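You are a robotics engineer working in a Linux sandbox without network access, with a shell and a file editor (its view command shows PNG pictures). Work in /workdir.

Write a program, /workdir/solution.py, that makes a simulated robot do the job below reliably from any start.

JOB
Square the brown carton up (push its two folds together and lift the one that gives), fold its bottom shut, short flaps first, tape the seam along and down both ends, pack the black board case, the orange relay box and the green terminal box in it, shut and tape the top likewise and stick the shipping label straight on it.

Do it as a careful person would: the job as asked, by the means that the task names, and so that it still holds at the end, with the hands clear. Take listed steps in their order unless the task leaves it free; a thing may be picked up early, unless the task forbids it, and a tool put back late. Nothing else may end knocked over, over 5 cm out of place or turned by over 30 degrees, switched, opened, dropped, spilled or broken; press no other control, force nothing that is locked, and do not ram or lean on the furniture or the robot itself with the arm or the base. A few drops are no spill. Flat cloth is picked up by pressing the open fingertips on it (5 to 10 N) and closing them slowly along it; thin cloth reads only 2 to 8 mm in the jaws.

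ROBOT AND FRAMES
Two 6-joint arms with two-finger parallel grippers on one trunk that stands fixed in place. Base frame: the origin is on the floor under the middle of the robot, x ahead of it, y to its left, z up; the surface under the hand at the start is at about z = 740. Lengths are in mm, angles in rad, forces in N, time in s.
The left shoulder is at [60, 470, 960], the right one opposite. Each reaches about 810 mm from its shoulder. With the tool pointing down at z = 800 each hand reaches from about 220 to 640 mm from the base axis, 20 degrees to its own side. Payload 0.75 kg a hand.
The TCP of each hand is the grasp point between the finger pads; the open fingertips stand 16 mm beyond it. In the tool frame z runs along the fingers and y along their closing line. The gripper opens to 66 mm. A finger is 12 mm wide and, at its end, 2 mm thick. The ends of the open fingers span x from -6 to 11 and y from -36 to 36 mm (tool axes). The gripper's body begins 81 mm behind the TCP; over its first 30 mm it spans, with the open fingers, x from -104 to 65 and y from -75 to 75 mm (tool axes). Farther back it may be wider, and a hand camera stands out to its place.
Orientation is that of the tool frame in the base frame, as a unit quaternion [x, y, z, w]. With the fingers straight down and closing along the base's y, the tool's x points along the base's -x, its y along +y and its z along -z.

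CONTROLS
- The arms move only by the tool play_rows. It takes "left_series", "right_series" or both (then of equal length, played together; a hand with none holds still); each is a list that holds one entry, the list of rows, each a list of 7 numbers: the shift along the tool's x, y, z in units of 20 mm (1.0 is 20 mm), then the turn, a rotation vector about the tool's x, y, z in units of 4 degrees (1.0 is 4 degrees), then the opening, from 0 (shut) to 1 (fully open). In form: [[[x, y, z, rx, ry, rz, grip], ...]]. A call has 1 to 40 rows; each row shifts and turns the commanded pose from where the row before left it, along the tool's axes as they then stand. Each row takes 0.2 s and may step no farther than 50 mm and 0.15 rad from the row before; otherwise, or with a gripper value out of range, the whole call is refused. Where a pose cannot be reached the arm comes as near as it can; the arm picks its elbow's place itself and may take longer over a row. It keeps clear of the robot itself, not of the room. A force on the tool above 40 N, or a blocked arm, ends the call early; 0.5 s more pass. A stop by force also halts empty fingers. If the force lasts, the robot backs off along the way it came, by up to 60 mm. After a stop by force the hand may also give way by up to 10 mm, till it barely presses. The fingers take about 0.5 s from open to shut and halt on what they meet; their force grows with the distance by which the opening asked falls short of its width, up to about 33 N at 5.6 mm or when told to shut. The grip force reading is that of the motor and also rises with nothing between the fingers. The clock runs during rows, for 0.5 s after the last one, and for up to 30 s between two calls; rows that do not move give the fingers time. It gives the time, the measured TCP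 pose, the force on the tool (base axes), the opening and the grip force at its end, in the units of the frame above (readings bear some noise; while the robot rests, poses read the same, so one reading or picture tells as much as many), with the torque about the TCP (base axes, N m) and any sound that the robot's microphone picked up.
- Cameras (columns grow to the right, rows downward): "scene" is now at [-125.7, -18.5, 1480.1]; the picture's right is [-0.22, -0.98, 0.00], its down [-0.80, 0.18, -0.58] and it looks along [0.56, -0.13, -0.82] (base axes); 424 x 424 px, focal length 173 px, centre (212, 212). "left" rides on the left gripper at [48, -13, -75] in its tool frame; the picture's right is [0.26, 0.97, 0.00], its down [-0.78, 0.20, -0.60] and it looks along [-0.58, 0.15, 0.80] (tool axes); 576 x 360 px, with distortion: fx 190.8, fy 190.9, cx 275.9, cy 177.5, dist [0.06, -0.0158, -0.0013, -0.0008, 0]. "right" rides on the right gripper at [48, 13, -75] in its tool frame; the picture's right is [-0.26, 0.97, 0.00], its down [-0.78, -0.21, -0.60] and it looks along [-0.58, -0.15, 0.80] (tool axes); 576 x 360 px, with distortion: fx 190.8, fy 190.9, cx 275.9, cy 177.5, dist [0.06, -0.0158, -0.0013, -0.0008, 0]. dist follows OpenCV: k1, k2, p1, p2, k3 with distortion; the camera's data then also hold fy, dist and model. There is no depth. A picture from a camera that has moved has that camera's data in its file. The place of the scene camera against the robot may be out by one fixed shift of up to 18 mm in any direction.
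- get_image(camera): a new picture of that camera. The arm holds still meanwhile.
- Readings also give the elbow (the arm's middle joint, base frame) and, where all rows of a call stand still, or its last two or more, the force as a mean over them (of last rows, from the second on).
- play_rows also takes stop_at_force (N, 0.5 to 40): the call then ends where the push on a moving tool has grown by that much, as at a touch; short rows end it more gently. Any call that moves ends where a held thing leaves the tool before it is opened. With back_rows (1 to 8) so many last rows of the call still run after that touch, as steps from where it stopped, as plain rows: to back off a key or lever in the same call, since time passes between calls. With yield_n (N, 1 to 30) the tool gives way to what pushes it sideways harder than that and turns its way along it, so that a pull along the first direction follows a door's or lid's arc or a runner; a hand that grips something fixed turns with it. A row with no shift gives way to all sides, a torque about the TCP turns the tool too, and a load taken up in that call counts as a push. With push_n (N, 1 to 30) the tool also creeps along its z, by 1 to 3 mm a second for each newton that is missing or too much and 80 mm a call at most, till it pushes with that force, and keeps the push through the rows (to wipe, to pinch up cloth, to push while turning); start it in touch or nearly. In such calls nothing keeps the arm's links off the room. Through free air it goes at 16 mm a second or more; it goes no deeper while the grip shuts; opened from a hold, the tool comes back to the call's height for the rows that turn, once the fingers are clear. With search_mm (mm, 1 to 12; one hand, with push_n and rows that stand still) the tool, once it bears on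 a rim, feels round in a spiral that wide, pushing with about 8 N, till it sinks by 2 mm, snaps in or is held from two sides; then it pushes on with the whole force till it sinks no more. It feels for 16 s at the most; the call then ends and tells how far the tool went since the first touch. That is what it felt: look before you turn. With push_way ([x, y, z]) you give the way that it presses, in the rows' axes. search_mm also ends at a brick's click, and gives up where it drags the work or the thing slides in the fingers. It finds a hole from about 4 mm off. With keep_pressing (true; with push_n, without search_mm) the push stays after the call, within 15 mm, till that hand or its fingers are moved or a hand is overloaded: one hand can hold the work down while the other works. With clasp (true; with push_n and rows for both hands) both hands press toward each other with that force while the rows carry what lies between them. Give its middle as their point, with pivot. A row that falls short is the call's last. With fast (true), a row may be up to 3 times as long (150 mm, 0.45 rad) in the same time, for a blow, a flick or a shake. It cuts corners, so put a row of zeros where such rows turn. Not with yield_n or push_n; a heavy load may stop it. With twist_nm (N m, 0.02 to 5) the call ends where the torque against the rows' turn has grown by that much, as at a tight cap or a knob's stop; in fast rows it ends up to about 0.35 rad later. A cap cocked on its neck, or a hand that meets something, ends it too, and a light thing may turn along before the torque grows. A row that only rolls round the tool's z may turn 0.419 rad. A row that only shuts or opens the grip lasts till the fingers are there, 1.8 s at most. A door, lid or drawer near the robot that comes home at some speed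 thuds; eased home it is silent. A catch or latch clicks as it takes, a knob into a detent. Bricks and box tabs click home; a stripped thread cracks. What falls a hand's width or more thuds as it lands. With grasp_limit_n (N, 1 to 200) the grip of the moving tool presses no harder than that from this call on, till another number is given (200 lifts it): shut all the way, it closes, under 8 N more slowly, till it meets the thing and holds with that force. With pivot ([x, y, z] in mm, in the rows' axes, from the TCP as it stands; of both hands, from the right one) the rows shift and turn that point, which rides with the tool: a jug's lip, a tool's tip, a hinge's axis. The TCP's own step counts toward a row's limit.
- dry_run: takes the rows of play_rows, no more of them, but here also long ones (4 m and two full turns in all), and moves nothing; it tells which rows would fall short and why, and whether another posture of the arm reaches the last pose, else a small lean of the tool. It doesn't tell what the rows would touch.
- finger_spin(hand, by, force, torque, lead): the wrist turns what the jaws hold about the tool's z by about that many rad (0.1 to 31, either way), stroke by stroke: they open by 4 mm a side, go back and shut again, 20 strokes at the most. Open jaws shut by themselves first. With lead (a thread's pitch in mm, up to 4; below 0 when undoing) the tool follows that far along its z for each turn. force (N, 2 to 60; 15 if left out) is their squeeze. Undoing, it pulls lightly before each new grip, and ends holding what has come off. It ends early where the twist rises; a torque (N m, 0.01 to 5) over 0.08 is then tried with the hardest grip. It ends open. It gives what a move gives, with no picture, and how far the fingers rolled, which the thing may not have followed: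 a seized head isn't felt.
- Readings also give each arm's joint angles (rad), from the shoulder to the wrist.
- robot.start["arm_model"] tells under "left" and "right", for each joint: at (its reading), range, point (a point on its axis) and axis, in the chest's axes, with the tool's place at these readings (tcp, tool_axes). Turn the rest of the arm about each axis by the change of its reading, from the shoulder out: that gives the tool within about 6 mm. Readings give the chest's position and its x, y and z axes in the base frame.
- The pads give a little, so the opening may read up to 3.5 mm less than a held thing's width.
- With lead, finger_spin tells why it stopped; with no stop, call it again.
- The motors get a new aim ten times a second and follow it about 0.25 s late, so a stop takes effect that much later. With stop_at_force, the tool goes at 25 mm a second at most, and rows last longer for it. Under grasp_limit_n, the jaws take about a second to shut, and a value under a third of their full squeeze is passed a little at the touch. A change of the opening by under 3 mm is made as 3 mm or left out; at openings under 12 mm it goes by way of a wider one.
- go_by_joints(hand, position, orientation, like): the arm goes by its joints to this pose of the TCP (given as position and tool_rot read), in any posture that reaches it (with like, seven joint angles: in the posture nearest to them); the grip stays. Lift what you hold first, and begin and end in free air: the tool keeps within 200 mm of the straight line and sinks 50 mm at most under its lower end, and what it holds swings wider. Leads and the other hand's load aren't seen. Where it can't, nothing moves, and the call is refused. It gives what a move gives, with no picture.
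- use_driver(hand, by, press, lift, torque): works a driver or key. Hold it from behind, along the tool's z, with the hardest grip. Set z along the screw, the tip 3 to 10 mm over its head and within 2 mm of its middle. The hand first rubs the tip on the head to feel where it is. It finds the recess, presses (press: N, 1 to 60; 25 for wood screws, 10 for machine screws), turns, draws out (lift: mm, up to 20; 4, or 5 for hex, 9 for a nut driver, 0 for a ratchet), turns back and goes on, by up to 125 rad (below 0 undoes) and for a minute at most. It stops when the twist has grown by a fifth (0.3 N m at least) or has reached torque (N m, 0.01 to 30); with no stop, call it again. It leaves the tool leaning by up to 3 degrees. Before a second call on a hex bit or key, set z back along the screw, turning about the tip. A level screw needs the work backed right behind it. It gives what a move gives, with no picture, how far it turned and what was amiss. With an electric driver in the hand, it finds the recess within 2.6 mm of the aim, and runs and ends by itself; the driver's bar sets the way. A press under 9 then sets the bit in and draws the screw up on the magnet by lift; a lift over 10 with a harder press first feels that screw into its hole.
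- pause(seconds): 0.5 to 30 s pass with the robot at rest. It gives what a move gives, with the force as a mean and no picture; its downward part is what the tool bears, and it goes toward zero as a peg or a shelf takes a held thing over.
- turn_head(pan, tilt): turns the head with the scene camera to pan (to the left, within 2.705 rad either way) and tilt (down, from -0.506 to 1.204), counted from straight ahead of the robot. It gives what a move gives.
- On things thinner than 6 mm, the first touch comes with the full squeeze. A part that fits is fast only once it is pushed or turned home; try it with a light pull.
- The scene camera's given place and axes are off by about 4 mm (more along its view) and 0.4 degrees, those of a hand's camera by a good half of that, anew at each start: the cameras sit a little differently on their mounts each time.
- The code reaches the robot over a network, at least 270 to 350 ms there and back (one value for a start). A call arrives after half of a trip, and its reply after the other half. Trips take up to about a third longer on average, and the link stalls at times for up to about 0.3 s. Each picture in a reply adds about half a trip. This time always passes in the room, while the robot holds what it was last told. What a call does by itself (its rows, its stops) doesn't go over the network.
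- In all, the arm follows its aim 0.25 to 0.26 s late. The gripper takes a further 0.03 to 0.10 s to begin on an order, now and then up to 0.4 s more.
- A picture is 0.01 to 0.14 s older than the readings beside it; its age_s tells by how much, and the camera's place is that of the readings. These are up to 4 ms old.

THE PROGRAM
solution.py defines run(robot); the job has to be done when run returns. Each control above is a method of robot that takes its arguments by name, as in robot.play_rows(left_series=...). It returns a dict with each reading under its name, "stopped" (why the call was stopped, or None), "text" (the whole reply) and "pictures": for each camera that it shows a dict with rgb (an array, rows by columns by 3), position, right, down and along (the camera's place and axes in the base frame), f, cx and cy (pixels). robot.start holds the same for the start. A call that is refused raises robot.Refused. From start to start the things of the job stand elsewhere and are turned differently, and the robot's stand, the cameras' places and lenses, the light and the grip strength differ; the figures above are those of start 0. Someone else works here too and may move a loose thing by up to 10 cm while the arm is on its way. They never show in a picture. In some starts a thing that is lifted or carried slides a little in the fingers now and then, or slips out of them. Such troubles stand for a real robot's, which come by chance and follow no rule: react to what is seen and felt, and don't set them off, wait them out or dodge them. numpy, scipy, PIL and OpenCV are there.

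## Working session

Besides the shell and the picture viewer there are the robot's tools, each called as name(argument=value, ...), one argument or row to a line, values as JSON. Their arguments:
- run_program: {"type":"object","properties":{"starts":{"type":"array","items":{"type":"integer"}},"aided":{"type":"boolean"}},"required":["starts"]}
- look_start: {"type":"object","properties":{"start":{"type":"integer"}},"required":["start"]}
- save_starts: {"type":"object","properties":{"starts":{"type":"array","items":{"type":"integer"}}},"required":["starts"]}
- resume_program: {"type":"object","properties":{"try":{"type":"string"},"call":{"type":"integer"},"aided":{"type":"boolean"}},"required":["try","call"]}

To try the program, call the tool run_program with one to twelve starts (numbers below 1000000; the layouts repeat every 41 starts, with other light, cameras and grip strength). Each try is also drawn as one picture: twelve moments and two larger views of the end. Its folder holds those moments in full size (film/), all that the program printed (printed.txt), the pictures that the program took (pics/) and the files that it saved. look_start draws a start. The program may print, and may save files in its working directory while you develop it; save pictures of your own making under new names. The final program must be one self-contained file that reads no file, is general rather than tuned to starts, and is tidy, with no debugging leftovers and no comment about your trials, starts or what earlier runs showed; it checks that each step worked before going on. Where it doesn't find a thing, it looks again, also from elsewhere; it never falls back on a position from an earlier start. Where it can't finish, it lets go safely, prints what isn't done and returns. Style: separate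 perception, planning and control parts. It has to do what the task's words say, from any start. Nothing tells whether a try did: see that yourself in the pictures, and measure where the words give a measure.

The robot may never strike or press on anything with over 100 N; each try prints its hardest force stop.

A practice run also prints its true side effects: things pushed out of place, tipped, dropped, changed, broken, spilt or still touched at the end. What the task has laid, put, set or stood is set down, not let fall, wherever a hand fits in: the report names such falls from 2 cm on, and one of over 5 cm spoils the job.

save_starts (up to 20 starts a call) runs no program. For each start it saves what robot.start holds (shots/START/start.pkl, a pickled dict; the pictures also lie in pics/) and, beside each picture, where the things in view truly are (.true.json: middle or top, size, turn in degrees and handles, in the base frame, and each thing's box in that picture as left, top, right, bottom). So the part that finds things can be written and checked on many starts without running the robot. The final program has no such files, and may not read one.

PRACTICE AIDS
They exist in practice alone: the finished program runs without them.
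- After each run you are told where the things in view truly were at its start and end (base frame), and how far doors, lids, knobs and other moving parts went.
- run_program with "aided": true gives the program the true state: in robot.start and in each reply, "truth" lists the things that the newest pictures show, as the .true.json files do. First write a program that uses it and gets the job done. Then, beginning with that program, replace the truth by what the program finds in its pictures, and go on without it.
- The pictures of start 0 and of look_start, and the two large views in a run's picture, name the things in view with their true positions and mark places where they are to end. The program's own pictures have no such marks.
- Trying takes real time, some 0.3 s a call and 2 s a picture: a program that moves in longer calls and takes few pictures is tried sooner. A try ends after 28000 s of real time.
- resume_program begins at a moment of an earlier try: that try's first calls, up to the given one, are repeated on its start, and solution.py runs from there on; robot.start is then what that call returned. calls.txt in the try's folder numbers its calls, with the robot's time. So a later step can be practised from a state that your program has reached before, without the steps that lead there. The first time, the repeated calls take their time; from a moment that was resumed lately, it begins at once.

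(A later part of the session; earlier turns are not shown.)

```bash
cd /workdir && cat src/head.py src/geo.py src/carton.py src/things.py src/body.py
```

```text
import contextlib
import copy
import dataclasses
import functools
import itertools

import cv2
import numpy as np
from scipy.spatial.transform import Rotation
# ---------------------------------------------------------------- geometry
X, Y, Z = np.eye(3)
HANDS = ("left", "right")


def vec(*v):
    return np.array(v, float)


def unit(v):
    v = np.asarray(v, float)
    return v / np.linalg.norm(v)


def rot(axis, degrees):
    return Rotation.from_rotvec(unit(axis) * np.radians(degrees)).as_matrix()


def rotvec(R):
    return Rotation.from_matrix(R).as_rotvec()


def from_rotvec(v):
    return Rotation.from_rotvec(v).as_matrix()


def axes(z, x=None, y=None):
    """Right-handed axes with the given z, and x (or y) as near as can be to the one given."""
    z = unit(z)
    if x is not None:
        x = unit(x - z * (x @ z))
        y = np.cross(z, x)
    else:
        y = unit(y - z * (y @ z))
        x = np.cross(y, z)
    return np.column_stack([x, y, z])


class Pose:
    """A place and an orientation; a @ b chains two, a @ points carries points."""

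    def __init__(self, p=(0, 0, 0), R=np.eye(3)):
        self.p, self.R = np.array(p, float), np.array(R, float)

    def __matmul__(self, other):
        if isinstance(other, Pose):
            return Pose(self.p + self.R @ other.p, self.R @ other.R)
        return np.asarray(other, float) @ self.R.T + self.p

    def inv(self):
        return Pose(-self.R.T @ self.p, self.R.T)

    def shifted(self, d):
        return Pose(self.p + d, self.R)

    def backed(self, mm):
        return Pose(self.p - mm * self.R[:, 2], self.R)

    def turned(self, R, about):
        return Pose(about + R @ (self.p - about), R @ self.R)

    def toward(self, other, t):
        return Pose(self.p + t * (other.p - self.p), self.R @ from_rotvec(t * rotvec(self.R.T @ other.R)))

    def gap(self, other):
        """Distance (mm) and angle (degrees) to another pose."""
        return np.linalg.norm(other.p - self.p), np.degrees(np.linalg.norm(rotvec(self.R.T @ other.R)))


def wrap(degrees, period=360):
    return (degrees + period / 2) % period - period / 2


# ---------------------------------------------------------------- arm kinematics
SHOULDER = {"left": vec(60, 470, 960), "right": vec(60, -470, 960)}
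SENSE = {"left": -1, "right": 1}
ELBOW_OFFSET, UPPER_ARM, FOREARM, HAND_LENGTH = 59.55, 300.0, 300.0, 199.7
JOINT_LOW = vec(-3.054, -1.815, 0.035, -3.054, -1.833, -3.054)
JOINT_HIGH = vec(3.054, 1.222, 3.107, 3.054, 2.199, 3.054)


def _rz(a):
    c, s = np.cos(a), np.sin(a)
    return np.array([[c, -s, 0], [s, c, 0], [0, 0, 1]])


def _ry(a):
    c, s = np.cos(a), np.sin(a)
    return np.array([[c, 0, s], [0, 1, 0], [-s, 0, c]])


def arm_chain(hand, q):
    """Elbow, wrist and tool pose at the six joint angles q."""
    s = SENSE[hand]
    R = _rz(s * q[0]) @ _ry(q[1])
    elbow = SHOULDER[hand] + R @ vec(ELBOW_OFFSET, 0, UPPER_ARM)
    R = R @ _ry(q[2])
    wrist = elbow + FOREARM * R[:, 2]
    R = R @ _rz(s * q[3]) @ _ry(q[4]) @ _rz(s * q[5])
    return elbow, wrist, Pose(wrist + HAND_LENGTH * R[:, 2], R)


def tool_pose(hand, q):
    return arm_chain(hand, q)[2]


def joint_torques(hand, q, forces):
    """The torques (N m) that forces (last joint affected, point, vector) put on the joints."""
    s, shoulder = SENSE[hand], SHOULDER[hand]
    elbow, wrist, tool = arm_chain(hand, q)
    across, along = _rz(s * q[0])[:, 1], unit(wrist - elbow)
    pitch = from_rotvec(along * s * q[3]) @ across
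    spins = np.array([s * Z, across, across, s * along, pitch, s * tool.R[:, 2]])
    points = np.array([shoulder, shoulder, elbow, wrist, wrist, wrist])
    return sum(1e-3 * (np.cross(at - points, force) * spins).sum(1) * (np.arange(6) <= last) for last, at, force in forces)


def weight_torques(hand, q):
    """The torques that the arm's own weight puts on its joints."""
    elbow, wrist, tool = arm_chain(hand, q)
    return joint_torques(hand, q, [(1, 0.33 * SHOULDER[hand] + 0.67 * elbow, -7.75 * Z),
                                   (2, 0.38 * elbow + 0.62 * wrist, -7.16 * Z), (4, tool @ vec(-13, 0, -89), -8.44 * Z)])


def solve_arm(hand, pose, near=None):
    """Elbow-up joint angles for a tool pose, the wrist as near as can be to `near`; None if too far."""
    s = SENSE[hand]
    w = pose.p - HAND_LENGTH * pose.R[:, 2] - SHOULDER[hand]
    upper, bend = np.hypot(ELBOW_OFFSET, UPPER_ARM), np.arctan2(ELBOW_OFFSET, UPPER_ARM)
    c = (w @ w - upper ** 2 - FOREARM ** 2) / (2 * upper * FOREARM)
    if abs(c) > 1:
        return None
    knee = np.arccos(c)
    swing = np.arctan2(w[1], w[0])
    lift = np.arctan2(np.hypot(w[0], w[1]), w[2]) - np.arctan2(FOREARM * np.sin(knee), upper + FOREARM * c)
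    M = (_rz(swing) @ _ry(lift + knee)).T @ pose.R
    a, b, g = np.arctan2(M[1, 2], M[0, 2]), np.arccos(np.clip(M[2, 2], -1, 1)), np.arctan2(M[2, 1], -M[2, 0])
    near = vec(0, 0, 0, 0, 1, 0) if near is None else near
    options = []
    for wrist in ((a, b, g), (a + np.pi, -b, g + np.pi)):
        q = vec(s * swing, lift - bend, knee + bend, s * wrist[0], wrist[1], s * wrist[2])
        q[[3, 5]] = near[[3, 5]] + wrap(q[[3, 5]] - near[[3, 5]], 2 * np.pi)
        options.append(q)
    return min(options, key=lambda q: np.abs(q - near)[3:].sum())


def joint_room(q):
    """How far (rad) the nearest joint is from its end, or the elbow from being stretched."""
    if q is None:
        return -1.0
    return min((q - JOINT_LOW).min(), (JOINT_HIGH - q).min(), q[2] - 0.3)
# ---------------------------------------------------------------- models: the carton
BENCH = 740.0                                  # height of the bench top
LENGTH, WIDTH, HEIGHT, BOARD, FLAP = 220.0, 150.0, 96.0, 3.2, 76.0
SUNK = 3.6                                     # a short flap's crease lies that much below a long flap's
FRONT, RIGHT, BACK, LEFT = range(4)
LYING, BOTTOM_UP, UPRIGHT = 0.0, HEIGHT / 2 + FLAP, (HEIGHT + BOARD) / 2       # standing, its middle is that high
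OPEN_FLAPS, SHUT_FLAPS = (0.0,) * 4, (90.0,) * 4
WALL_AXES = np.column_stack([-X, Z, Y])


def resting(x, y, turn):
    return Pose((x, y, BENCH), rot(Z, turn))


def place_of(pose):
    """x, y and turn of a pose."""
    return vec(*pose.p[:2], np.degrees(np.arctan2(pose.R[1, 0], pose.R[0, 0])))


@dataclasses.dataclass
class Carton:
    """The carton. Its pose lies in its middle: x to the right wall, y to the back wall, z to the upper flaps.

    Lying, it rests on its front wall, whose middle is the place, and its bottom flaps are the upper ones.
    angle is that of the front left corner. A flap's angle is 0 when open and 90 when shut."""
    place: np.ndarray
    stance: float = LYING
    angle: float = 2.0
    upper: tuple = OPEN_FLAPS

    def __post_init__(self):
        self.pose = resting(*self.place) @ Pose(self.stance * Z)
        if self.stance == LYING:
            self.pose = self.pose @ Pose(BOARD * Z, rot(X, 90)) @ Pose(WIDTH / 2 * rot(Z, self.angle)[:, 0])
        self.top = self.pose @ Pose(UPRIGHT * Z)

    def but(self, **changes):
        return dataclasses.replace(self, **changes)

    def wall(self, side):
        """The middle of a wall: x along its creases, y to its upper flap, z inward."""
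        middle = WIDTH / 2 * rot(Z, self.angle)[:, 0] if side in (FRONT, BACK) else LENGTH / 2 * X
        heading = 180 * (side // 2) + self.angle * (side % 2)
        return self.pose @ Pose(middle if side in (RIGHT, BACK) else -middle, rot(Z, heading) @ WALL_AXES) @ Pose(-BOARD / 2 * Z)

    def flap(self, side, fold, end=1):
        """The middle of the crease of an upper flap (end 1) or a lower one (-1), with the wall's axes folded along."""
        return self.wall(side) @ Pose(end * (HEIGHT / 2 - SUNK * (side % 2)) * Y, rot(X, end * fold))

    def blocks(self):
        """The twelve panels: wall, upper flap and lower flap of each side."""
        blocks = []
        for side, span in enumerate((LENGTH, WIDTH) * 2):
            blocks.append((self.wall(side), vec(span / 2, HEIGHT / 2 - SUNK * (side % 2), BOARD / 2)))
            for end, fold in ((1, self.upper[side]), (-1, 90 * (self.stance == UPRIGHT))):
                blocks.append((self.flap(side, fold, end) @ Pose(end * FLAP / 2 * Y), vec(span / 2 - 3, FLAP / 2, BOARD / 2)))
        return blocks

    def painted(self):
        return {"card": self.blocks()}
# ---------------------------------------------------------------- models: the other things
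def block(low, high):
    """A block is the pose of its middle and half its size."""
    low, high = np.array(low, float), np.array(high, float)
    return Pose((low + high) / 2), (high - low) / 2


def disc(x, y, radius, low, high, count):
    """Blocks that together make an upright cylinder."""
    half = vec(radius, radius * np.tan(np.pi / 2 / count), (high - low) / 2)
    return [(Pose((x, y, (low + high) / 2), rot(Z, 180 * k / count)), half) for k in range(count)]


def placed(pose, blocks):
    return [(pose @ place, half) for place, half in blocks]


def lattice(*ranges):
    return np.array(list(itertools.product(*(np.linspace(*r) for r in ranges))))


def points_on(blocks, spacing=40):
    return np.vstack([pose @ lattice(*((-h, h, int(2 * h / spacing) + 2) for h in half)) for pose, half in blocks])


class Shape:
    """A rigid thing: a few blocks that hold it, and its blocks by their paint. Its origin lies on the bench when it rests."""

    def __init__(self, name, period, hull, **parts):
        self.name, self.period, self.hull, self.parts = name, period, hull, parts
        self.size = np.ptp(points_on(hull), axis=0)

    def painted(self, pose):
        return {paint: placed(pose, blocks) for paint, blocks in self.parts.items()}


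def small_box(name, paint, *size):
    half = vec(*size) / 2
    body = [(Pose(half[2] * Z), half)]
    return Shape(name, 180, body, **{paint: body}, print=[(Pose(size[2] * Z), half * vec(0.86, 0.78, 0))])


BOXES = (small_box("black board case", "black", 120, 54, 26), small_box("orange relay box", "orange", 82, 50, 34),
         small_box("green terminal box", "green", 72, 46, 30))
LABEL = Shape("shipping label", 180, [block((-57, -38, 0), (57, 38, 0))], white=[block((-57, -38, 0), (57, 38, 0))])
LABEL_ON_FEEDER = Pose((-27, 0, 74.5))         # x runs from the label's free end into the feeder
FEEDER = Shape("label feeder", 360, [block((-59, -60, 0), (59, 60, 75)), block((-86, -38, 70), (-59, 38, 75))],
               black=[block((-51, -59, 0), (56, 59, 72))], white=placed(LABEL_ON_FEEDER, LABEL.hull))
GUN = Shape("tape gun", 360, [block((-152, -28, 12), (-20, -5, 45)), block((-35, -45, 0), (93, 64, 56)),
                              block((93, -63, 0), (154, 10, 56))],
            steel=[block((-35, -36, 0), (110, -15, 3)), block((95, -63, 0), (154, -30, 3))],
            tape=disc(39.4, 10.6, 53, 4.5, 53.5, 12), hub=disc(39.4, 10.6, 35, 54, 55, 4), roller=disc(141, -50, 13, 4.5, 53.5, 2),
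            blue=[(Pose((-85, -16.4, 28.5)), vec(65, 11, 16) - cut) for cut in ((1, 3, 0), (1, 0, 3))])
ROLLER = vec(141, -50, 29)                     # the middle of the gun's roller
GUN_GRIP = Pose((-55, -17, 20), axes(-Z, x=X))  # the tool's pose on the gun
# ---------------------------------------------------------------- models: the robot's body
OPEN = 66.0                                    # the gripper's widest opening
FINGER_POINTS = np.vstack([lattice((-back, fore, 2), (0, thick, 2), (z, z, 1)) for z, back, fore, thick in
                           ((16, 4, 8, 2), (-4, 11, 15, 8), (-24, 18, 22, 14), (-45, 25, 30, 20), (-68, 25, 28, 24))])
PALM_POINTS = np.vstack([lattice((-20, 20, 2), (-75, 75, 7), (-81, -105, 2)),        # the fingers' rail
                         lattice((45, 68, 2), (-28, 28, 3), (-72, -95, 2)),          # the camera
                         lattice((-104, -40, 3), (-25, 25, 2), (-90, -150, 3)),      # the bracket behind
                         lattice((-32, 32, 2), (-32, 32, 2), (-130, -220, 4))])      # the wrist
HAND_BLOCKS = [block((-20, -75, -105), (68, 75, -78)), block((-104, -32, -225), (32, 32, -90))]
CAMERA = {hand: Pose((48, 13 * s, -75), axes(vec(-0.58, -0.15 * s, 0.8), x=vec(-0.26 * s, 0.97, 0)))
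          for hand, s in SENSE.items()}


def hand_points(opening):
    """Points on the hand's skin, in the tool frame."""
    finger = FINGER_POINTS + opening / 2 * Y
    return np.vstack([PALM_POINTS, finger, finger * vec(1, -1, 1)])


def finger_blocks(tool, opening):
    return [(tool @ Pose((2, side * (opening / 2 + thick / 2), z)), vec(wide, thick / 2 + 1, long)) for side in (-1, 1)
            for z, long, wide, thick in ((6, 11, 12, 8), (-17, 12, 19, 16), (-55, 26, 27, 28))]


def arm_blocks(hand, q, opening):
    """Blocks that hold a whole arm."""
    elbow, wrist, tool = arm_chain(hand, q)
    blocks = finger_blocks(tool, opening) + [(tool @ pose, half) for pose, half in HAND_BLOCKS]
    for a, b in ((SHOULDER[hand], elbow), (elbow, wrist)):
        blocks.append((Pose((a + b) / 2, axes(b - a, x=vec(0.6, 0.7, 0.1))), vec(38, 38, np.linalg.norm(b - a) / 2 + 20)))
    return blocks
```

```bash
cd /workdir && cat src/vision.py src/see.py
```

```text
# ---------------------------------------------------------------- perception: cameras, outlines and patterns
# For each paint: its colour; the mix of channels that is high on it; the least of that inside and the most outside;
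# and how bright what lies outside has to be for an edge to count.
PAINTS = {"card": ((150, 120, 80), (1, 0, -1), 15, 8, 60), "orange": ((190, 105, 30), (1, 0, -2), 25, 25, 45),
          "green": ((35, 125, 60), (-1, 2, -1), 45, 45, 45), "blue": ((30, 80, 140), (0, -2, 2), 36, 38, 0),
          "tape": ((190, 115, 35), (1, 0, -1), 50, 80, 0),
          "black": ((30, 32, 36), (-0.3, -0.4, -0.3), -70, -50, 0), "white": ((225, 225, 215), (0.3, 0.3, 0.4), 130, 200, 0),
          "print": ((205, 205, 185),), "hub": ((50, 95, 150),), "steel": ((90, 95, 100),), "roller": ((90, 60, 25),),
          "bench": ((125, 150, 162),)}
CORNERS = np.array(list(itertools.product((-1, 1), repeat=3)))
OPPONENTS = np.array([(0.25, 0.25, 0.25), (0.8, 0, -0.8), (-0.5, 1, -0.5)], np.float32).T


class View:
    """A picture and the camera that took it; hidden are blocks that may stand in its way."""

    def __init__(self, picture, mount=Pose(), arm=None, hidden=()):
        self.rgb = cv2.GaussianBlur(np.asarray(picture["rgb"], np.float32), (0, 0), 0.7)
        self.focal = vec(picture["f"], picture.get("fy", picture["f"]))
        self.centre = vec(picture["cx"], picture["cy"])
        self.dist = np.array(picture.get("dist", np.zeros(5)), float)
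        self.given = Pose(picture["position"], axes(picture["along"], x=np.array(picture["right"], float)))
        self.camera, self.pose, self.hidden = "scene", self.given @ mount, list(hidden)
        if arm is not None:
            self.camera, self.q_read = arm.hand, arm.q_read
            self.on_tool = tool_pose(arm.hand, arm.q_read).inv() @ self.given
            self.pose = self.calibrated(arm.zero, mount)

    def coarse(self):
        """The view at half its size, in which the soft edges of what is near the lens are sharp."""
        view = copy.copy(self)
        view.rgb, view.focal, view.centre = cv2.pyrDown(self.rgb), self.focal / 2, self.centre / 2
        return view

    def calibrated(self, zero, mount):
        if self.camera == "scene":
            return self.given @ mount
        return tool_pose(self.camera, self.q_read + zero) @ self.on_tool @ mount

    def project(self, points, pose=None):
        pose = pose or self.pose
        c = (points - pose.p) @ pose.R
        depth = np.maximum(c[..., 2], 1e-3)
        x, y = c[..., 0] / depth, c[..., 1] / depth
        k1, k2, p1, p2, k3 = self.dist
        r2 = np.minimum(x * x + y * y, 4.2)
        gain = 1 + r2 * (k1 + r2 * (k2 + r2 * k3))
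        bent = np.stack([x * gain + 2 * p1 * x * y + p2 * (r2 + 2 * x * x),
                         y * gain + p1 * (r2 + 2 * y * y) + 2 * p2 * x * y], -1)
        return np.clip(self.centre + self.focal * bent, -1e4, 1e4)

    def sample(self, uv):
        """The colours at rows of pixels; black outside the picture."""
        uv = uv.astype(np.float32)
        return cv2.remap(self.rgb, uv[..., 0], uv[..., 1], cv2.INTER_LINEAR)

    def colours(self, points):
        """The colours at these points, and which of them can be seen."""
        rgb = self.sample(self.project(points)[None])[0]
        return rgb, (rgb.max(1) > 35) & ~self.hides(points)

    def hides(self, points):
        return rays_hit(self.hidden, self.pose.p, points.reshape(-1, 3), 1).reshape(points.shape[:-1])

    def from_above(self, height, low, high, scale):
        """The picture as a map of the bench, right for what lies at that height; and each cell's place."""
        x, y = np.meshgrid(np.arange(low[0], high[0], scale), np.arange(low[1], high[1], scale), indexing="ij")
        places = np.stack([x, y, np.full_like(x, height)], -1)
        return self.sample(self.project(places)), places


def rays_hit(blocks, eye, points, limit=np.inf):
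    """Whether the rays from the eye through the points meet a block (pose, half size); limit 1 is at the point."""
    hit = np.zeros(len(points), bool)
    for pose, half in blocks:
        origin, way = (eye - pose.p) @ pose.R, (points - eye) @ pose.R
        way[np.abs(way) < 1e-9] = 1e-9
        a, b = (-half - 1e-3 - origin) / way, (half + 1e-3 - origin) / way
        enter, leave = np.maximum.reduce(list(np.minimum(a, b).T)), np.minimum.reduce(list(np.maximum(a, b).T))
        hit |= (enter < leave) & (enter < limit) & (leave > 0)
    return hit


class Outline:
    """Points on the outline of the blocks of one paint as an eye sees it, each tied to its block."""

    def __init__(self, painted, paint, eye, hidden, spacing):
        self.paint, blocks, found = paint, painted[paint], [np.zeros((0, 14))]
        for index, (pose, half) in enumerate(blocks):
            origin = (eye - pose.p) @ pose.R
            for a, side_b, side_c in itertools.product(range(3), (-1, 1), (-1, 1)):
                b, c = (a + 1) % 3, (a + 2) % 3
                sees_b, sees_c = side_b * origin[b] > half[b], side_c * origin[c] > half[c]
                if half[a] < spacing / 2 or sees_b == sees_c:
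                    continue
                count = int(2 * half[a] / spacing)
                local = np.zeros((count, 3))
                local[:, a] = half[a] * ((2 * np.arange(count) + 1) / count - 1)
                local[:, b], local[:, c] = side_b * half[b], side_c * half[c]
                out = np.cross(np.eye(3)[a], local - origin)
                out *= (np.sign(side_b * out[:, b] + side_c * out[:, c]) / np.linalg.norm(out, axis=1))[:, None]
                shown = c if sees_b else b
                rim = 2 * half[shown] * np.abs(out[:, shown]) * (half[shown] < 2)
                found.append(np.column_stack([np.full(count, index), local, pose @ local, out @ pose.R.T,
                                              np.tile(pose.R[:, a], (count, 1)), rim]))
        found = np.vstack(found)
        points, out = found[:, 4:7], found[:, 7:10]
        distance = np.linalg.norm(points - eye, axis=1)[:, None]
        before = hidden + [item for other in painted if other != paint for item in painted[other]]
        found = found[~(rays_hit(blocks, eye, points + 0.3 * out) | rays_hit(blocks, eye, points + 0.02 * distance * out)
                        | rays_hit(before, eye, points, 0.97))]
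        self.index, self.local, self.points = found[:, 0].astype(int), found[:, 1:4], found[:, 4:7]
        self.out, self.along = found[:, 7:10], found[:, 10:13]
        self.rim = found[:, 13]                # how broad a board's cut edge shows beside the point

    def moved(self, painted):
        blocks = painted[self.paint]
        R, p = np.array([pose.R for pose, _ in blocks]), np.array([pose.p for pose, _ in blocks])
        return np.einsum("nij,nj->ni", R[self.index], self.local) + p[self.index]


def find_edges(view, pose, outline, reach):
    """Near each outline point, the place where its paint ends: pixels, normals, which were found and which in view."""
    _, mix, inside, outside, lit = PAINTS[outline.paint]
    uv = view.project(outline.points, pose)
    tangent = view.project(outline.points + 0.5 * outline.along, pose) - uv
    normal = tangent[:, ::-1] * vec(-1, 1) / (np.linalg.norm(tangent, axis=1)[:, None] + 1e-9)
    normal *= np.sign(((view.project(outline.points + 0.5 * outline.out, pose) - uv) * normal).sum(1))[:, None]
    steps = np.arange(-reach - 3, reach + 3.01, 0.5)
    line = uv[:, None] + normal[:, None] * steps[None, :, None]
    rgb = view.sample(line)
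    framed = ((line > 1) & (line < vec(*view.rgb.shape[1::-1]) - 2)).all(2)
    ink, value = np.where(framed, rgb @ vec(*mix), np.nan), rgb.mean(2)
    fall = np.nan_to_num(ink[:, :-4] - ink[:, 4:], nan=-1)
    fall[:, :4] = fall[:, -4:] = -1
    n, i = np.arange(len(uv)), np.clip(fall.argmax(1), 1, fall.shape[1] - 4)
    before, peak, after = fall[n, i - 1], fall[n, i], fall[n, i + 1]
    offset = steps[i + 2] + 0.25 * (before - after) / np.minimum(before - 2 * peak + after, -1e-6)
    inner, outer = np.maximum(i - 3, 0), i + 7
    in_view = framed[:, len(steps) // 2] & ((outline.points - pose.p) @ pose.R[:, 2] > 20)
    found = (in_view & (peak > 12) & (before > 0) & (after > 0) & (ink[n, inner] > inside) & (ink[n, outer] < outside)
             & (value[n, outer] >= lit))
    return uv + normal * offset[:, None], normal, found, in_view


def fit_outline(views, model, guess, spread, reaches=(12, 8, 5, 3), cameras=None, spacing=6.0):
    """Fit model(parameters) -> painted blocks to the edges in the views; spread is how far each may be off the guess.

    Gives the parameters and, for each view, how many outline points agree and how many are in view."""
    cameras = cameras or (lambda _: [view.pose for view in views])
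    guess, spread, x = np.array(guess, float), np.array(spread, float), np.zeros(len(guess))
    for reach in reaches:
        painted, matches = model(guess + x * spread), []
        for number, (view, pose) in enumerate(zip(views, cameras(guess + x * spread))):
            for paint in (paint for paint in painted if len(PAINTS[paint]) > 1):
                outline = Outline(painted, paint, pose.p, view.hidden, spacing)
                if len(outline.points):
                    pixels = reach if view.camera != "scene" else max(2, reach / 3)
                    uv, normal, found, in_view = find_edges(view, pose, outline, pixels)
                    blur = view.focal[0] * outline.rim / np.linalg.norm(outline.points - pose.p, axis=1)
                    matches.append((number, outline, uv, normal, found / (1 + 2 * blur), in_view))

        def misses(x):
            painted, poses = model(guess + x * spread), cameras(guess + x * spread)
            return [((views[number].project(outline.moved(painted), poses[number]) - uv) * normal).sum(1) * weight
                    for number, outline, uv, normal, weight, _ in matches] + [np.zeros(1)]

        scale = reach / 6
        for _ in range(3):
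            miss = np.concatenate(misses(x))
            slopes = np.column_stack([np.concatenate(misses(x + 1e-3 * e)) - miss for e in np.eye(len(x))]) / 1e-3
            trust = 1 / (1 + (miss / scale) ** 2) / (1 + scale) ** 2
            information = slopes.T @ (trust[:, None] * slopes) + np.eye(len(x))
            x = x - np.linalg.solve(information, slopes.T @ (trust * miss) + x)
    counts = np.zeros((len(views), 2), int)
    for miss, (number, *_, weight, in_view) in zip(misses(x), matches):
        counts[number] += ((np.abs(miss) < 1.5 * weight) & (weight > 0)).sum(), in_view.sum()
    return guess + x * spread, counts


def draw_pattern(painted, eye, centre, scale):
    """The blocks as a map at the centre's height shows them to the eye, on a strip of bench; and where that is drawn."""
    spots = {paint: [eye[:2] + ((corners - eye) * ((centre[2] - eye[2]) / (corners[:, 2:] - eye[2])))[:, :2] - centre[:2]
                     for pose, half in blocks for corners in [pose @ (CORNERS * half)]] for paint, blocks in painted.items()}
    half = (np.abs(np.vstack(sum(spots.values(), []))).max(0) / scale).astype(int) + 5
    canvas = np.zeros((*(3 * (2 * half + 1)), 4), np.float32)
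    canvas[..., :3] = PAINTS["bench"][0]
    for paint, hulls in spots.items():
        for spot in hulls:
            cells = np.round(16 * (3 * (spot / scale + half) + 1))[:, ::-1].astype(np.int32)
            cv2.fillConvexPoly(canvas, cv2.convexHull(cells), (*PAINTS[paint][0], 1), shift=4)
    canvas = cv2.GaussianBlur(cv2.resize(canvas, None, fx=1 / 3, fy=1 / 3, interpolation=cv2.INTER_AREA), (0, 0), 4 / scale)
    return canvas[..., :3] @ OPPONENTS, cv2.dilate(np.float32(canvas[..., 3] > 0.3), np.ones((7, 7))), half


def match_pattern(view, model, height, middle, spread, turns, scale):
    """The place, within spread of the middle, and the turn at which model(x, y, turn) is likest to the view; and how like."""
    patterns = [draw_pattern(model(*middle, turn), view.pose.p, vec(*middle, height), scale) for turn in turns]
    border = np.max([half for *_, half in patterns], axis=0)
    cells = border + np.ceil(spread / scale).astype(int)
    image, places = view.from_above(height, middle - scale * cells, middle + scale * (cells + 0.5), scale)
    image[view.hides(places) | (image.max(2) == 0)] = PAINTS["bench"][0]
    image = image @ OPPONENTS
    best = (None, -1.0)
    for turn, (pattern, mask, half) in zip(turns, patterns):
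        (top, left), (bottom, right) = border - half, image.shape[:2] - border + half
        likeness = cv2.matchTemplate(image[top:bottom, left:right], pattern, cv2.TM_CCOEFF_NORMED, mask=mask)
        likeness[~(np.abs(likeness) <= 1)] = 0
        _, peak, _, (column, row) = cv2.minMaxLoc(likeness)
        if peak > best[1]:
            best = (np.r_[middle + scale * (vec(row, column) - cells + border), turn], peak)
    return best


def search(view, model, height, middle, spread, turns):
    """Where the view shows model(x, y, turn), within spread of the middle, and how like it that is (1 at the most)."""
    place, _ = match_pattern(view, model, height, middle, spread, turns, 5.0)
    place, _ = match_pattern(view, model, height, place[:2], vec(24, 24), place[2] + np.arange(-12, 13, 4), 3.0)
    return match_pattern(view, model, height, place[:2], vec(6, 6), place[2] + np.arange(-4, 4.1, 1), 2.0)
# ---------------------------------------------------------------- perception: the things on the bench
ZERO_SPREAD = np.radians(vec(2, 2, 2, 4, 3, 3))
MOUNT_SPREAD = vec(2.3, 2.3, 4, 0.25, 0.25, 0.25)
HEAD_SPREAD = vec(11, 11, 12, 0.4, 0.4, 0.4)
WHOLE_BENCH = vec(485, -180), vec(235, 570)    # its middle and half its size
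NEARBY = vec(130, 130)


def small_pose(x):
    return Pose(x[:3], from_rotvec(np.radians(x[3:])))


def agreement(counts, least=20):
    """The share of an outline that the views bear out."""
    agree, in_view = counts.sum(0)
    return agree / max(in_view, least)


def calibrate(views, carton):
    """From views of the flat carton: each camera's joint zeros and mount, the carton, and how well each view agrees."""
    def parts(p):
        return {"left": (p[3:9], small_pose(p[9:15])), "right": (p[15:21], small_pose(p[21:27])), "scene": (None, small_pose(p[27:]))}

    def cameras(p):
        found = parts(p)
        return [view.calibrated(*found[view.camera]) for view in views]

    spread = np.r_[15, 15, 3, ZERO_SPREAD, MOUNT_SPREAD, ZERO_SPREAD, MOUNT_SPREAD, HEAD_SPREAD]
    p, counts = fit_outline(views, lambda p: carton.but(place=p[:3]).painted(), np.r_[carton.place, np.zeros(30)], spread,
                            (36, 28, 20, 14, 10, 6, 4, 3), cameras)
    for view, pose in zip(views, cameras(p)):
        view.pose = pose
    return parts(p), carton.but(place=p[:3]), counts[:, 0] / np.maximum(counts[:, 1], 30)


def other_way_round(flat):
    return flat.but(place=np.r_[(resting(*flat.place) @ (WIDTH * X))[:2], wrap(flat.place[2] + 180)])


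def slot_darkness(views, flat):
    """How much darker than the card the views are where the flat carton's slots ought to be."""
    slot = lattice((WIDTH - LENGTH / 2, 0, 1), (60, 115, 12), (12, 0, 1))
    slots, ratios = np.vstack([slot, slot * vec(1, -1, 1)]), [1.0]
    for view in views:
        rgb, seen = zip(*(view.colours(resting(*flat.place) @ (slots + offset * X)) for offset in (-16, 16, -3, -1, 1, 3)))
        value = np.mean(rgb, axis=2)
        ratios += list((value[2:].min(0) / (value[:2].min(0) + 1))[seen[0] & seen[1]])
    return 1 - np.median(ratios)


def search_carton(view, carton, middle, spread, turns):
    place, likeness = search(view, lambda *p: carton.but(place=p).painted(), carton.pose.p[2], middle, spread, turns)
    return carton.but(place=place), likeness


def fit_carton(views, carton, give=5.0):
    """The carton as the views show it near where it is thought to be, its corner within give degrees; and their agreement."""
    def changed(p):
        return carton.but(place=p[:3], angle=p[3], upper=tuple(p[4:]))

    flaps = np.where((np.array(carton.upper) > 80) | (carton.stance == LYING), 0.1, 6)
    p, counts = fit_outline(views, lambda p: changed(p).painted(), np.r_[carton.place, carton.angle, carton.upper],
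                            np.r_[12, 12, 4, give, flaps], (30, 20, 12, 7, 4, 3))
    return changed(p), agreement(counts, 60)


def search_thing(view, shape, middle, spread):
    place, likeness = search(view, lambda *p: shape.painted(resting(*p)), BENCH + 0.8 * shape.size[2], middle, spread,
                             np.arange(0, shape.period, 12.0))
    return resting(*place), likeness


def fit_thing(views, shape, pose):
    """A thing that lies level, as the views show it near that pose; and their agreement."""
    p, counts = fit_outline(views, lambda p: shape.painted(pose @ Pose((*p[:2], 0), rot(Z, p[2]))), np.zeros(3), vec(5, 5, 4),
                            (20, 14, 9, 6, 4, 3), spacing=4.0)
    return pose @ Pose((*p[:2], 0), rot(Z, p[2])), agreement(counts)


def fit_gun_grip(views, tool, grip):
    """The tool's pose on the gun that it holds; the gun mostly pivots about the closing line. And the views' agreement."""
    last = grip.inv() @ GUN_GRIP
    guess = np.r_[last.p, np.degrees(rotvec(last.R))] * vec(1, 0, 1, 0, 1, 0)
    p, counts = fit_outline(views, lambda p: GUN.painted(tool @ small_pose(p) @ GUN_GRIP.inv()), guess, vec(5, 1, 4, 2, 7, 1),
                            (24, 16, 10, 6, 4, 3), spacing=4.0)
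    return GUN_GRIP @ small_pose(p).inv(), agreement(counts)


def share_of(views, points, paint):
    """The share of those points in sight that have the colour of tape, of card or of print; NaN if few are in sight."""
    rgb, seen = (np.concatenate(part) for part in zip(*(view.colours(points) for view in views)))
    blueness = (rgb[seen, 2] + 1) / (rgb[seen, 0] + 1)
    low, high = {"tape": (0, 0.36), "card": (0.3, 0.75), "print": (0.75, 1.12)}[paint]
    return np.mean((blueness > low) & (blueness < high)) if seen.sum() > len(points) / 4 else np.nan


def tape_spots(carton):
    """Points that the tape has to cover: on the seam, on the left end and on the right end."""
    down = lattice((LENGTH / 2 + BOARD, 0, 1), (-8, 8, 3), (-42, -14, 6))
    return [carton.top @ points for points in (lattice((-100, 100, 21), (-8, 8, 3), (0, 0, 1)), down * vec(-1, 1, 1), down)]


class BenchMap:
    """The bench top as a view shows it round the things on it, given as points, and the leaflet that stands at its back."""
    LOW, HIGH, CELL = vec(100, -1000), vec(900, 550), 5.0

    def __init__(self, view, things):
        rgb, places = view.from_above(BENCH, self.LOW, self.HIGH, self.CELL)
        value = rgb.sum(2) + 1
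        tint = (rgb[..., 2] - rgb[..., 0]) / value
        covered = rays_hit([(pose, half + 14) for pose, half in view.hidden], view.pose.p, places.reshape(-1, 3)).reshape(tint.shape)
        x, y = places[..., 0], places[..., 1]
        middle = ~covered & (np.abs(x - 450) < 130) & (np.abs(y + 250) < 420) & (tint > 0.03)
        bare = (np.abs(tint - np.median(tint[middle])) < 0.042) & (value > 0.5 * np.median(value[middle]))
        other = cv2.morphologyEx(np.uint8(~bare & ~covered), cv2.MORPH_OPEN, np.ones((9, 15))) > 0
        back = other & (x > 520) & (y > -480) & (y < 60)
        foot = x[back].min() if back.any() else self.HIGH[0]
        side = y[back & (x < foot + 70)].max() if back.any() else 0
        self.leaflet = Pose((foot, side - 230, BENCH), rot(Y, 27)) @ Pose((100, 0, 120)), vec(100, 230, 180)
        _, patches = cv2.connectedComponents(cv2.morphologyEx(np.uint8(bare & ~covered), cv2.MORPH_OPEN, np.ones((5, 5))))
        top = places[np.isin(patches, patches[middle & (patches > 0)])]
        self.near, self.left = np.percentile(top[:, 0], 0.5) - 5, max(top[:, 1].max() + 5, things[:, 1].max() - 10)

    def free(self, points):
        """How far each point lies within the bench's near and left edges."""
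        return np.minimum(points[:, 0] - self.near, self.left - points[:, 1])


class World:
    """What is known of the bench: the carton, the things that rest on it and the things in the hands."""

    def __init__(self):
        self.carton, self.map = None, None
        self.places = {}                       # a shape's pose
        self.loads = {}                        # for a hand: a shape and the tool's pose on it

    def blocks(self, *without):
        blocks = [] if self.carton is None or Carton in without else self.carton.blocks()
        return blocks + [item for shape, pose in self.places.items() if shape not in without for item in placed(pose, shape.hull)]

    def load(self, hand, tool, *without):
        """The blocks of what a hand holds when its tool is there."""
        shape, grip = self.loads.get(hand, (None, None))
        return [] if shape is None or shape in without else placed(tool @ grip.inv(), shape.hull)
```

```bash
cd /workdir && cat src/plan.py src/layout.py
```

```text
# ---------------------------------------------------------------- planning: room for the arms
FURNITURE = [block((200, -1500, 600), (1100, 600, BENCH)), block((-200, -640, 770), (180, 640, 835))]      # bench, robot's stand
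PARK = vec(-0.1, -0.55, 1.5, 0, 1.5, 0)        # a posture that leaves the bench in the scene camera's view
JOINT_PACE = vec(16, 16, 14, 9, 9, 8)          # rows per rad
WRISTS = vec(0, 0, 0, 0, 1, 0), vec(0, 0, 0, np.pi, -1, np.pi)     # bent the usual way, and the other way


class Trouble(Exception):
    """Something did not work."""


def choose(options, merit, enough):
    """The first option whose merit is enough, else the one with the most; and that merit."""
    best = None, -np.inf
    for option in options:
        best = max(best, (option, merit(option)), key=lambda pair: pair[1])
        if best[1] >= enough:
            break
    return best


def distances(points, blocks):
    """How far each point is from each block; below zero inside it."""
    R, p, half = (np.array(part) for part in zip(*((pose.R, pose.p, half) for pose, half in blocks)))
    beyond = np.abs((points[None] - p[:, None]) @ R) - half[:, None]
    return np.linalg.norm(np.maximum(beyond, 0), axis=2) + np.minimum(beyond.max(2), 0)


def clearances(hand, q, skin, blocks):
    """How far each block is from the forearm and from the skin, which are points in the tool frame."""
    elbow, wrist, tool = arm_chain(hand, q)
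    points = np.vstack([tool @ skin, np.linspace(elbow, wrist, 7)])
    return (distances(points, blocks) - np.r_[np.zeros(len(skin)), np.full(7, 38.0)]).min(1)


def between(a, b, mm, degrees):
    """Poses from just after a up to b, no farther apart than that."""
    count = int(np.max(vec(*a.gap(b)) / (mm, degrees))) + 1
    return [a.toward(b, k / count) for k in range(1, count + 1)]


def posture(hand, pose, wrist=WRISTS[0]):
    """The joint angles for a pose with the wrist bent that way, or None."""
    q = solve_arm(hand, pose, wrist)
    if q is not None:
        if q[4] * wrist[4] < 0:
            q[3:] = q[3] + np.pi, -q[4], q[5] + np.pi
        q[[3, 5]] = wrap(q[[3, 5]], 2 * np.pi)
    return q


def ease(q):
    """How far (rad) a posture is from the joints' ends, from a straight wrist and from meeting the robot's body."""
    if q is None:
        return -1.0
    wrist = _ry(q[1]) @ vec(ELBOW_OFFSET + FOREARM * np.sin(q[2]), 0, UPPER_ARM + FOREARM * np.cos(q[2]))
    return min(joint_room(q), abs(q[4]) - 0.1, (np.hypot(wrist[0], max(0, wrist[2] - 60)) - 135) / 200)


def follow(hand, poses):
    """Joint angles along a list of poses, with the wrist bent the usual way if that will do; and their least ease."""
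    fine = [pose for a, b in zip(poses, poses[1:]) for pose in between(a, b, 40, 8)]

    def path(wrist):
        qs = [posture(hand, poses[0], wrist)]
        for pose in fine:
            if ease(qs[-1]) > 0:
                qs.append(solve_arm(hand, pose, qs[-1]))
        return qs

    usual, other = ((qs, min(map(ease, qs))) for qs in map(path, WRISTS))
    return other if usual[1] < min(0.15, other[1] - 0.02) else usual


def hub(q):
    """A posture high above the bench, with the wrist bent a little the same way as in q."""
    return vec(-0.1, -0.4, 1.9, 0, 0.4 * np.sign(q[4]), 0)


def find_route(hand, start, end, skin, blocks, margin=25.0):
    """Joint angles to go through from start to end, clear of the blocks; nearer only close to either end."""
    near = [(clearances(hand, q, skin, blocks) - 3, tool_pose(hand, q).p) for q in (start, end)]
    random = np.random.default_rng(1)

    def clear(a, b):
        for q in random.permutation(np.linspace(a, b, int(np.abs((b - a) * JOINT_PACE).max() * 1.5) + 2)):
            need = np.minimum(*(least + 0.1 * np.linalg.norm(tool_pose(hand, q).p - p) for least, p in near))
            if (clearances(hand, q, skin, blocks) < np.minimum(need, margin)).any():
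                return False
        return True

    def nearby(q, spread):
        for _ in range(30):
            pose = tool_pose(hand, q + random.normal(size=6) * random.uniform(0, spread)).backed(random.uniform(0, 100))
            via = solve_arm(hand, pose.shifted(random.uniform(0, 200) * Z), q)
            if ease(via) > 0.15 and via[4] * end[4] > 0:
                return via
        return q

    def length(way):
        return np.linalg.norm(np.diff([start] + way, axis=0) * JOINT_PACE, axis=1).sum()

    if clear(start, end):
        return [end]
    ways = [[nearby(start + random.uniform() * (end - start), 0.3), end] for _ in range(80)]
    ways += [[nearby(start, 0.2), nearby(end, 0.2), end] for _ in range(250)]
    ways += [[nearby(start, 0.1), hub(end), nearby(end, 0.1), end] for _ in range(60)]
    for way in sorted(ways, key=length):
        if all(clear(a, b) for a, b in zip([start] + way, way)):
            return way
    raise Trouble(f"there is no clear way for the {hand} arm")


def in_sight(hand, tool, points, opening=OPEN):
    """Which points a hand's camera sees past its own fingers."""
    camera = tool @ CAMERA[hand]
    c = camera.inv() @ points
    framed = (np.abs(c[:, 0]) < 1.2 * c[:, 2]) & (np.abs(c[:, 1]) < 0.8 * c[:, 2])
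    return framed & ~rays_hit(finger_blocks(tool, opening), camera.p, points, 1)


def viewpoint(hand, start, points, eye, blocks):
    """A posture, clear of the blocks, whose camera shows the points from near that eye; None if there is none."""
    random, best = np.random.default_rng(3), (np.inf, None)
    for spread in np.linspace(0, 110, 1500):
        offset = random.normal(size=3) * spread
        sight = unit(points.mean(0) - eye - offset) + random.normal(size=3) * 0.25
        tool = Pose(eye + offset, axes(sight, x=random.normal(size=3))) @ CAMERA[hand].inv()
        q = posture(hand, tool)
        cost = np.linalg.norm(offset) + 2 * np.abs((q - start) * JOINT_PACE).max() if ease(q) > 0.15 else np.inf
        if cost < best[0]:
            cost += 400 * (1 - in_sight(hand, tool, points).mean())
            if cost < best[0] and clearances(hand, q, hand_points(OPEN), blocks).min() > 30:
                best = (cost, q)
    return best[1]


def calibration_postures(hand, flat, blocks, count=8):
    """A tour of postures from which the flat carton tells most about the joints' zeros and the camera's mount."""
    base = resting(*flat.place) @ Pose(WIDTH / 2 * X)
    rim = base @ np.vstack([lattice((-185, 185, 7), (-124, 124, 2), (8, 8, 1)), lattice((-185, 185, 2), (-80, 80, 4), (8, 8, 1))])
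    across = np.array([base.R[:, 1]] * 14 + [base.R[:, 0]] * 8)
    random, options = np.random.default_rng(2), []

    def information(q, seen):
        def pixels(x, points):
            camera = tool_pose(hand, q + x[:6] * ZERO_SPREAD) @ CAMERA[hand] @ small_pose(x[6:] * MOUNT_SPREAD)
            c = camera.inv() @ points[seen]
            return 190 * c[:, :2] / c[:, 2:]

        at = pixels(np.zeros(12), rim)
        normal = pixels(np.zeros(12), rim + across) - at
        normal /= np.linalg.norm(normal, axis=1)[:, None]
        slopes = np.array([((pixels(1e-3 * e, rim) - at) * normal).sum(1) for e in np.eye(12)]) / 1e-3
        return slopes @ slopes.T

    for _ in range(8000):
        eye = base.p + random.uniform((-220, -300, 170), (150, 420, 380))
        sight = base.p + random.normal(size=3) * vec(50, 50, 0) - eye
        tool = Pose(eye, axes(sight, x=random.normal(size=3))) @ CAMERA[hand].inv()
        q = posture(hand, tool)
        if len(options) < 150 and ease(q) > 0.25 and abs(q[3]) < 2 and abs(q[5]) < 2.5:
            seen = in_sight(hand, tool, rim)
            if seen.sum() >= 13 and clearances(hand, q, hand_points(OPEN), blocks).min() > 50:
                options.append((q, information(q, seen)))
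    if len(options) < count:
        raise Trouble(f"the {hand} hand cannot look at the carton")
    known, chosen, tour = np.eye(12), [], [PARK]
    for _ in range(count):
        q, gain = options.pop(int(np.argmax([np.linalg.slogdet(known + gain)[1] for _, gain in options])))
        known, chosen = known + gain, chosen + [q]
    while chosen:
        tour.append(chosen.pop(int(np.argmin([np.abs((q - tour[-1]) * JOINT_PACE).max() for q in chosen]))))
    return tour[1:]


def waypoints(way, pose=None, opening=None, push=None):
    """A hand's part of a stage, spelt out as (pose, opening, push); what a waypoint leaves out stays as it was."""
    spelt = []
    for point in [] if way is None else way if isinstance(way, list) else [way]:
        for item in point if isinstance(point, tuple) else (point,):
            if isinstance(item, Pose):
                pose = item
            elif np.ndim(item):
                push = item
            else:
                opening = float(np.clip(item, 0, OPEN))
        spelt.append((pose, opening, push))
    return spelt


def course(plan, hand):
    """The poses that a plan takes a hand through, each with its opening."""
    spelt = [(None, OPEN, None)]
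    for stage in plan:
        spelt += waypoints(stage.get(hand), *spelt[-1])
    return [(pose, opening) for pose, opening, _ in spelt if pose is not None]


def follow_plan(hand, plan):
    return follow(hand, [pose for pose, _ in course(plan, hand)])


def ease_of(plan):
    return min(follow_plan(hand, plan)[1] for hand in HANDS if course(plan, hand))


def sweep(plan, load=np.zeros((0, 3))):
    """The points that the hands pass in a plan, with a load in the right one."""
    cloud = []
    for hand in HANDS:
        way = course(plan, hand)
        for (a, _), (b, opening) in zip(way[:1] + way, way):
            skin = np.vstack([hand_points(opening)] + [load] * (hand == "right"))
            cloud += [pose @ skin for pose in between(a, b, 30, 12)]
    return np.vstack(cloud)
# ---------------------------------------------------------------- planning: where things go
# Places (x, y, turn) at which both arms work best; the nearest one that this bench has room for is taken.
FLAT_SPOT, WORK_SPOT, PACK_SPOT = vec(405, -130, -68), vec(385, -158, -65), vec(385, -255, -110)
SHARED_SPOT, GUN_SPOT = vec(335, -35, 155), vec(460, -600, 0)
TURNING_SHIFT = vec(0, -50, 0)
BOX_GRIPS = [box_grip(*manner) for manner in itertools.product((1, -1), (15, 25, 35, 45), (1, -1), (0, -12))]
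GUN_POINTS = GUN_GRIP.inv() @ points_on(GUN.hull)


def around(place, *ranges):
    """Places on a lattice about this one, the nearest first."""
    steps = lattice(*ranges)
    return place + steps[np.argsort(np.linalg.norm(steps * vec(1, 1, 2), axis=1), kind="stable")]


def low(*clouds):
    """Those points that are low enough to meet a thing on the bench."""
    cloud = np.vstack(clouds)
    return cloud[cloud[:, 2] < BENCH + 110]


def room_for(shape, pose, cloud):
    return distances(cloud, placed(pose, shape.hull)).min()


def squaring_sweep(flat, work):
    lying, standing = squared(flat), Carton(work, BOTTOM_UP, 88)
    body = lying.pose.inv() @ points_on(lying.blocks())
    return low(sweep(plan_squaring(flat)), points_on(flat.blocks()),
               *(pose @ body for pose in standing_poses(lying, standing, np.linspace(0, 1, 6), 0)))


def shifting_sweep(carton, start, end):
    return low(*(points_on(carton.but(place=place).blocks()) for place in np.linspace(start, end, 9)))


def turned_over(carton):
    return Carton(carton.place + TURNING_SHIFT, UPRIGHT, 90)


def turning_sweep(carton):
    goal = turned_over(carton)
    body = goal.pose.inv() @ points_on(goal.blocks())
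    return low(sweep(plan_turning(carton, goal)), *(turning_pose(carton, goal, share, 0) @ body for share in np.linspace(0, 1, 13)))


def plan_taping(carton, grip=GUN_GRIP):
    return (plan_taping_end(carton, grip, RIGHT) + plan_taping_seam(carton, grip, RIGHT) + plan_taping_seam(carton, grip, LEFT)
            + plan_taping_end(carton, grip, LEFT) + plan_gun_leaving(carton, grip))


def choose_gun_roll(gun, carton):
    """How far the hand has to lean to take the gun, so that its wrist lasts through the taping; and the arm's ease then."""
    return choose((6, 9, 12, 15), lambda roll: ease_of(plan_gun_grasp(gun, roll) + plan_gun_lifting(gun, carton)), 0.1)


def choose_label_turn(feeder, carton, blocks):
    """From how far to the left the hand had best take the label; and its room then."""
    def merit(turn):
        taking = plan_label_taking(feeder, turn)
        path, room = follow_plan("left", taking + plan_label_laying(label_goal(carton), turn))
        return min(200 * room, clearances("left", path[0], hand_points(24), blocks).min(), distances(sweep(taking), blocks).min())

    return choose((0, 20, 35), merit, 25)


def grasp_merit(hand, tool, blocks):
    """How well a hand can take or leave a box at this pose: above 0 it can."""
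    path, room = follow(hand, [tool.shifted(65 * Z), tool])
    if room < 0.08:
        return -1.0
    clear = min(clearances(hand, path[-1], hand_points(OPEN), blocks).min(), clearances(hand, path[-1], PALM_POINTS, FURNITURE).min())
    return min(100 * room, 2 * clear - 6, np.degrees(path[-1][2]) - 45, 25) + 15 * (-tool.R[2, 2] - 1) - 5 * (path[-1][4] < 0)


def choose_packing_grip(box, pose, blocks):
    return choose((packing_grip(box, end) for end in (1, -1)), lambda grip: grasp_merit("right", pose @ grip, blocks), 15)


class Layout:
    """Where the carton is squared, worked on and packed on this bench, where the gun rests, and the room that all this takes."""

    def __init__(self, world):
        self.world = world
        self.fixed = placed(world.places[FEEDER], FEEDER.hull) + [world.map.leaflet]
        self.work, _ = choose(around(WORK_SPOT, (-45, 30, 6), (-30, 0, 3), (-10, 0, 3)), self.work_merit, 15)
        self.flat, _ = choose(around(FLAT_SPOT, (-45, 30, 6), (-45, 15, 5), (-6, 6, 3)), self.flat_merit, 15)
        self.pack, _ = choose(around(PACK_SPOT, (-20, 40, 4), (0, 0, 1), (0, 0, 1)), self.pack_merit, 15)
        upright = Carton(self.work, UPRIGHT, 90)
        self.taken = low(squaring_sweep(Carton(self.flat), self.work), turning_sweep(Carton(self.work, BOTTOM_UP, 90, SHUT_FLAPS)),
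                         shifting_sweep(upright, self.work, self.pack))

    def merit(self, cloud, carton, overhang):
        """The room (mm) that a cloud of points leaves to what stays put, or less if the carton overhangs the bench too far."""
        base = points_on(carton.blocks())
        base = base[base[:, 2] < BENCH + 10]
        return min(distances(cloud, self.fixed).min(), 15 + overhang + self.world.map.free(base).min())

    def work_merit(self, place):
        bottom_up, shut = Carton(place, BOTTOM_UP, 90, SHUT_FLAPS), Carton(place, UPRIGHT, 90, SHUT_FLAPS)
        merit = self.merit(low(turning_sweep(bottom_up), sweep(plan_taping(shut), GUN_POINTS)), shut, 25)
        return merit if merit < 0 else min(merit, choose_label_turn(self.world.places[FEEDER], shut, shut.blocks())[1])

    def flat_merit(self, place):
        flat = Carton(place)
        merit = self.merit(squaring_sweep(flat, self.work), flat, 45)
        if merit < 0:
            return merit
        plan = plan_squaring(flat) + plan_standing(squared(flat), Carton(self.work, BOTTOM_UP, 88))
        return min(merit, 100 * ease_of(plan), 100 * ease_of(plan[:5]) - 8)

    def pack_merit(self, place):
        carton = Carton(place, UPRIGHT, 90)
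        return self.merit(shifting_sweep(carton, self.work, place), carton, 15)

    def suits(self, flat):
        """Whether the flat carton can be squared where it lies."""
        return (np.abs(flat.place - self.flat) < (45, 35, 12)).all() and self.flat_merit(flat.place) > min(self.flat_merit(self.flat), 15) - 7

    def choose_drag(self, flat):
        """The next stroke that brings the flat carton nearer to its place: its plan and where it ends."""
        rest = np.r_[self.flat[:2] - flat.place[:2], wrap(self.flat[2] - flat.place[2])]
        rest /= max(1, abs(rest[2]) / 40)
        spots, blocks = lattice((-70, 220, 6), (-80, 80, 3), (7, 7, 1)), self.world.blocks(Carton) + self.fixed

        def strokes(hand, end):
            for spot in spots:
                plan, ends = plan_dragging(hand, spot, flat.place, end), np.array([resting(*p) @ spot for p in (flat.place, end)])
                path, room = follow_plan(hand, plan)
                if (room > 0.15 and min(q[2] for q in path) > 0.9 and self.world.map.free(ends).min() > 20
                        and distances(sweep(plan), blocks).min() > 8):
                    yield plan, ends

        for share in (1, 0.5, 0.25):
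            end = flat.place + share * rest
            pairs = itertools.product(*(strokes(hand, end) for hand in HANDS))
            pair, apart = choose(pairs, lambda pair: (pair[0][1] - pair[1][1])[:, 1].min()
                                 - np.linalg.norm((pair[0][1] + pair[1][1])[0] / 2 - flat.pose.p), 200)
            if apart > 60:
                return together([plan for plan, _ in pair]), end
        for share in (1, 0.5):
            end = flat.place + share * rest * LEVEL
            single, _ = choose((stroke for hand in HANDS for stroke in strokes(hand, end)),
                               lambda stroke: -np.linalg.norm(stroke[1][0] - flat.pose.p), 0)
            if single:
                return single[0], end
        raise Trouble("no hand can drag the flat carton")

    def choose_gun_rest(self, gun, cloud):
        """A place for the gun, out of a cloud of points, from which it can be worked: where it lies, if that will do."""
        carton, others = Carton(self.work, BOTTOM_UP, 90, SHUT_FLAPS), self.world.blocks(GUN) + self.fixed

        def merit(pose):
            hull = placed(pose, GUN.hull)
            room = min(distances(cloud, hull).min() + (3 if pose is gun else -10), self.world.map.free(points_on(hull)).min() + 15)
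            if room < 0 or pose is gun:
                return min(room, 200 * choose_gun_roll(pose, carton)[1])
            way = np.vstack([step @ points_on(GUN.hull) for step in between(gun, pose, 30, 10)])
            return min(room, 200 * choose_gun_roll(pose, carton)[1], distances(way, others).min() + 15)

        places = around(GUN_SPOT, (-40, 40, 5), (-40, 80, 4), (-10, 10, 3))
        return choose([gun] + [resting(*place) for place in places], merit, 15)[0]

    def choose_move(self, box, places, wanted):
        """A hand, a grip and a goal for moving a box to the first free one of the places that is wanted; None if there is none."""
        pose, blocks = self.world.places[box], self.world.blocks(box) + self.fixed
        picks = [(grasp_merit(hand, pose @ grip, blocks), hand, grip) for hand in HANDS for grip in BOX_GRIPS]
        picks = sorted((pick for pick in picks if pick[0] > 0), key=lambda pick: -pick[0])[:10]
        if not picks:
            raise Trouble(f"no hand can take the {box.name}")

        def options():
            for place in places:
                goal = resting(*place)
                points = goal @ points_on(box.hull)
                if self.world.map.free(points).min() > -12 and distances(points, blocks).min() > 28 and wanted(goal):
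                    yield from ((merit, hand, grip, goal @ Pose(R=rot(Z, turn))) for merit, hand, grip in picks for turn in (0, 180))

        best, merit = choose(options(), lambda o: min(o[0], grasp_merit(o[1], o[3] @ o[2], blocks)), min(12, picks[0][0]))
        return best[1:] if merit > 0 else None

    def choose_handing(self, box):
        """A move that takes a box to where the right hand can take it for packing, and the left one can reach."""
        blocks = self.world.blocks(box) + self.fixed
        return self.choose_move(box, around(SHARED_SPOT, (-30, 90, 9), (-60, 60, 9), (-40, 40, 5)),
                                lambda goal: choose_packing_grip(box, goal, blocks)[1] > 10)

    def choose_parking(self, box, cloud):
        """A move that takes a box out of a cloud of points, or else to where the other hand can."""
        x, y, _ = place_of(self.world.places[box])
        places = lattice((290, 590, 11), (-50, 370, 15), (0, 150, 6))
        places = places[np.argsort(np.hypot(places[:, 0] - x, places[:, 1] - y), kind="stable")]
        return self.choose_move(box, places, lambda goal: room_for(box, goal, cloud) > 25) or self.choose_handing(box)
```

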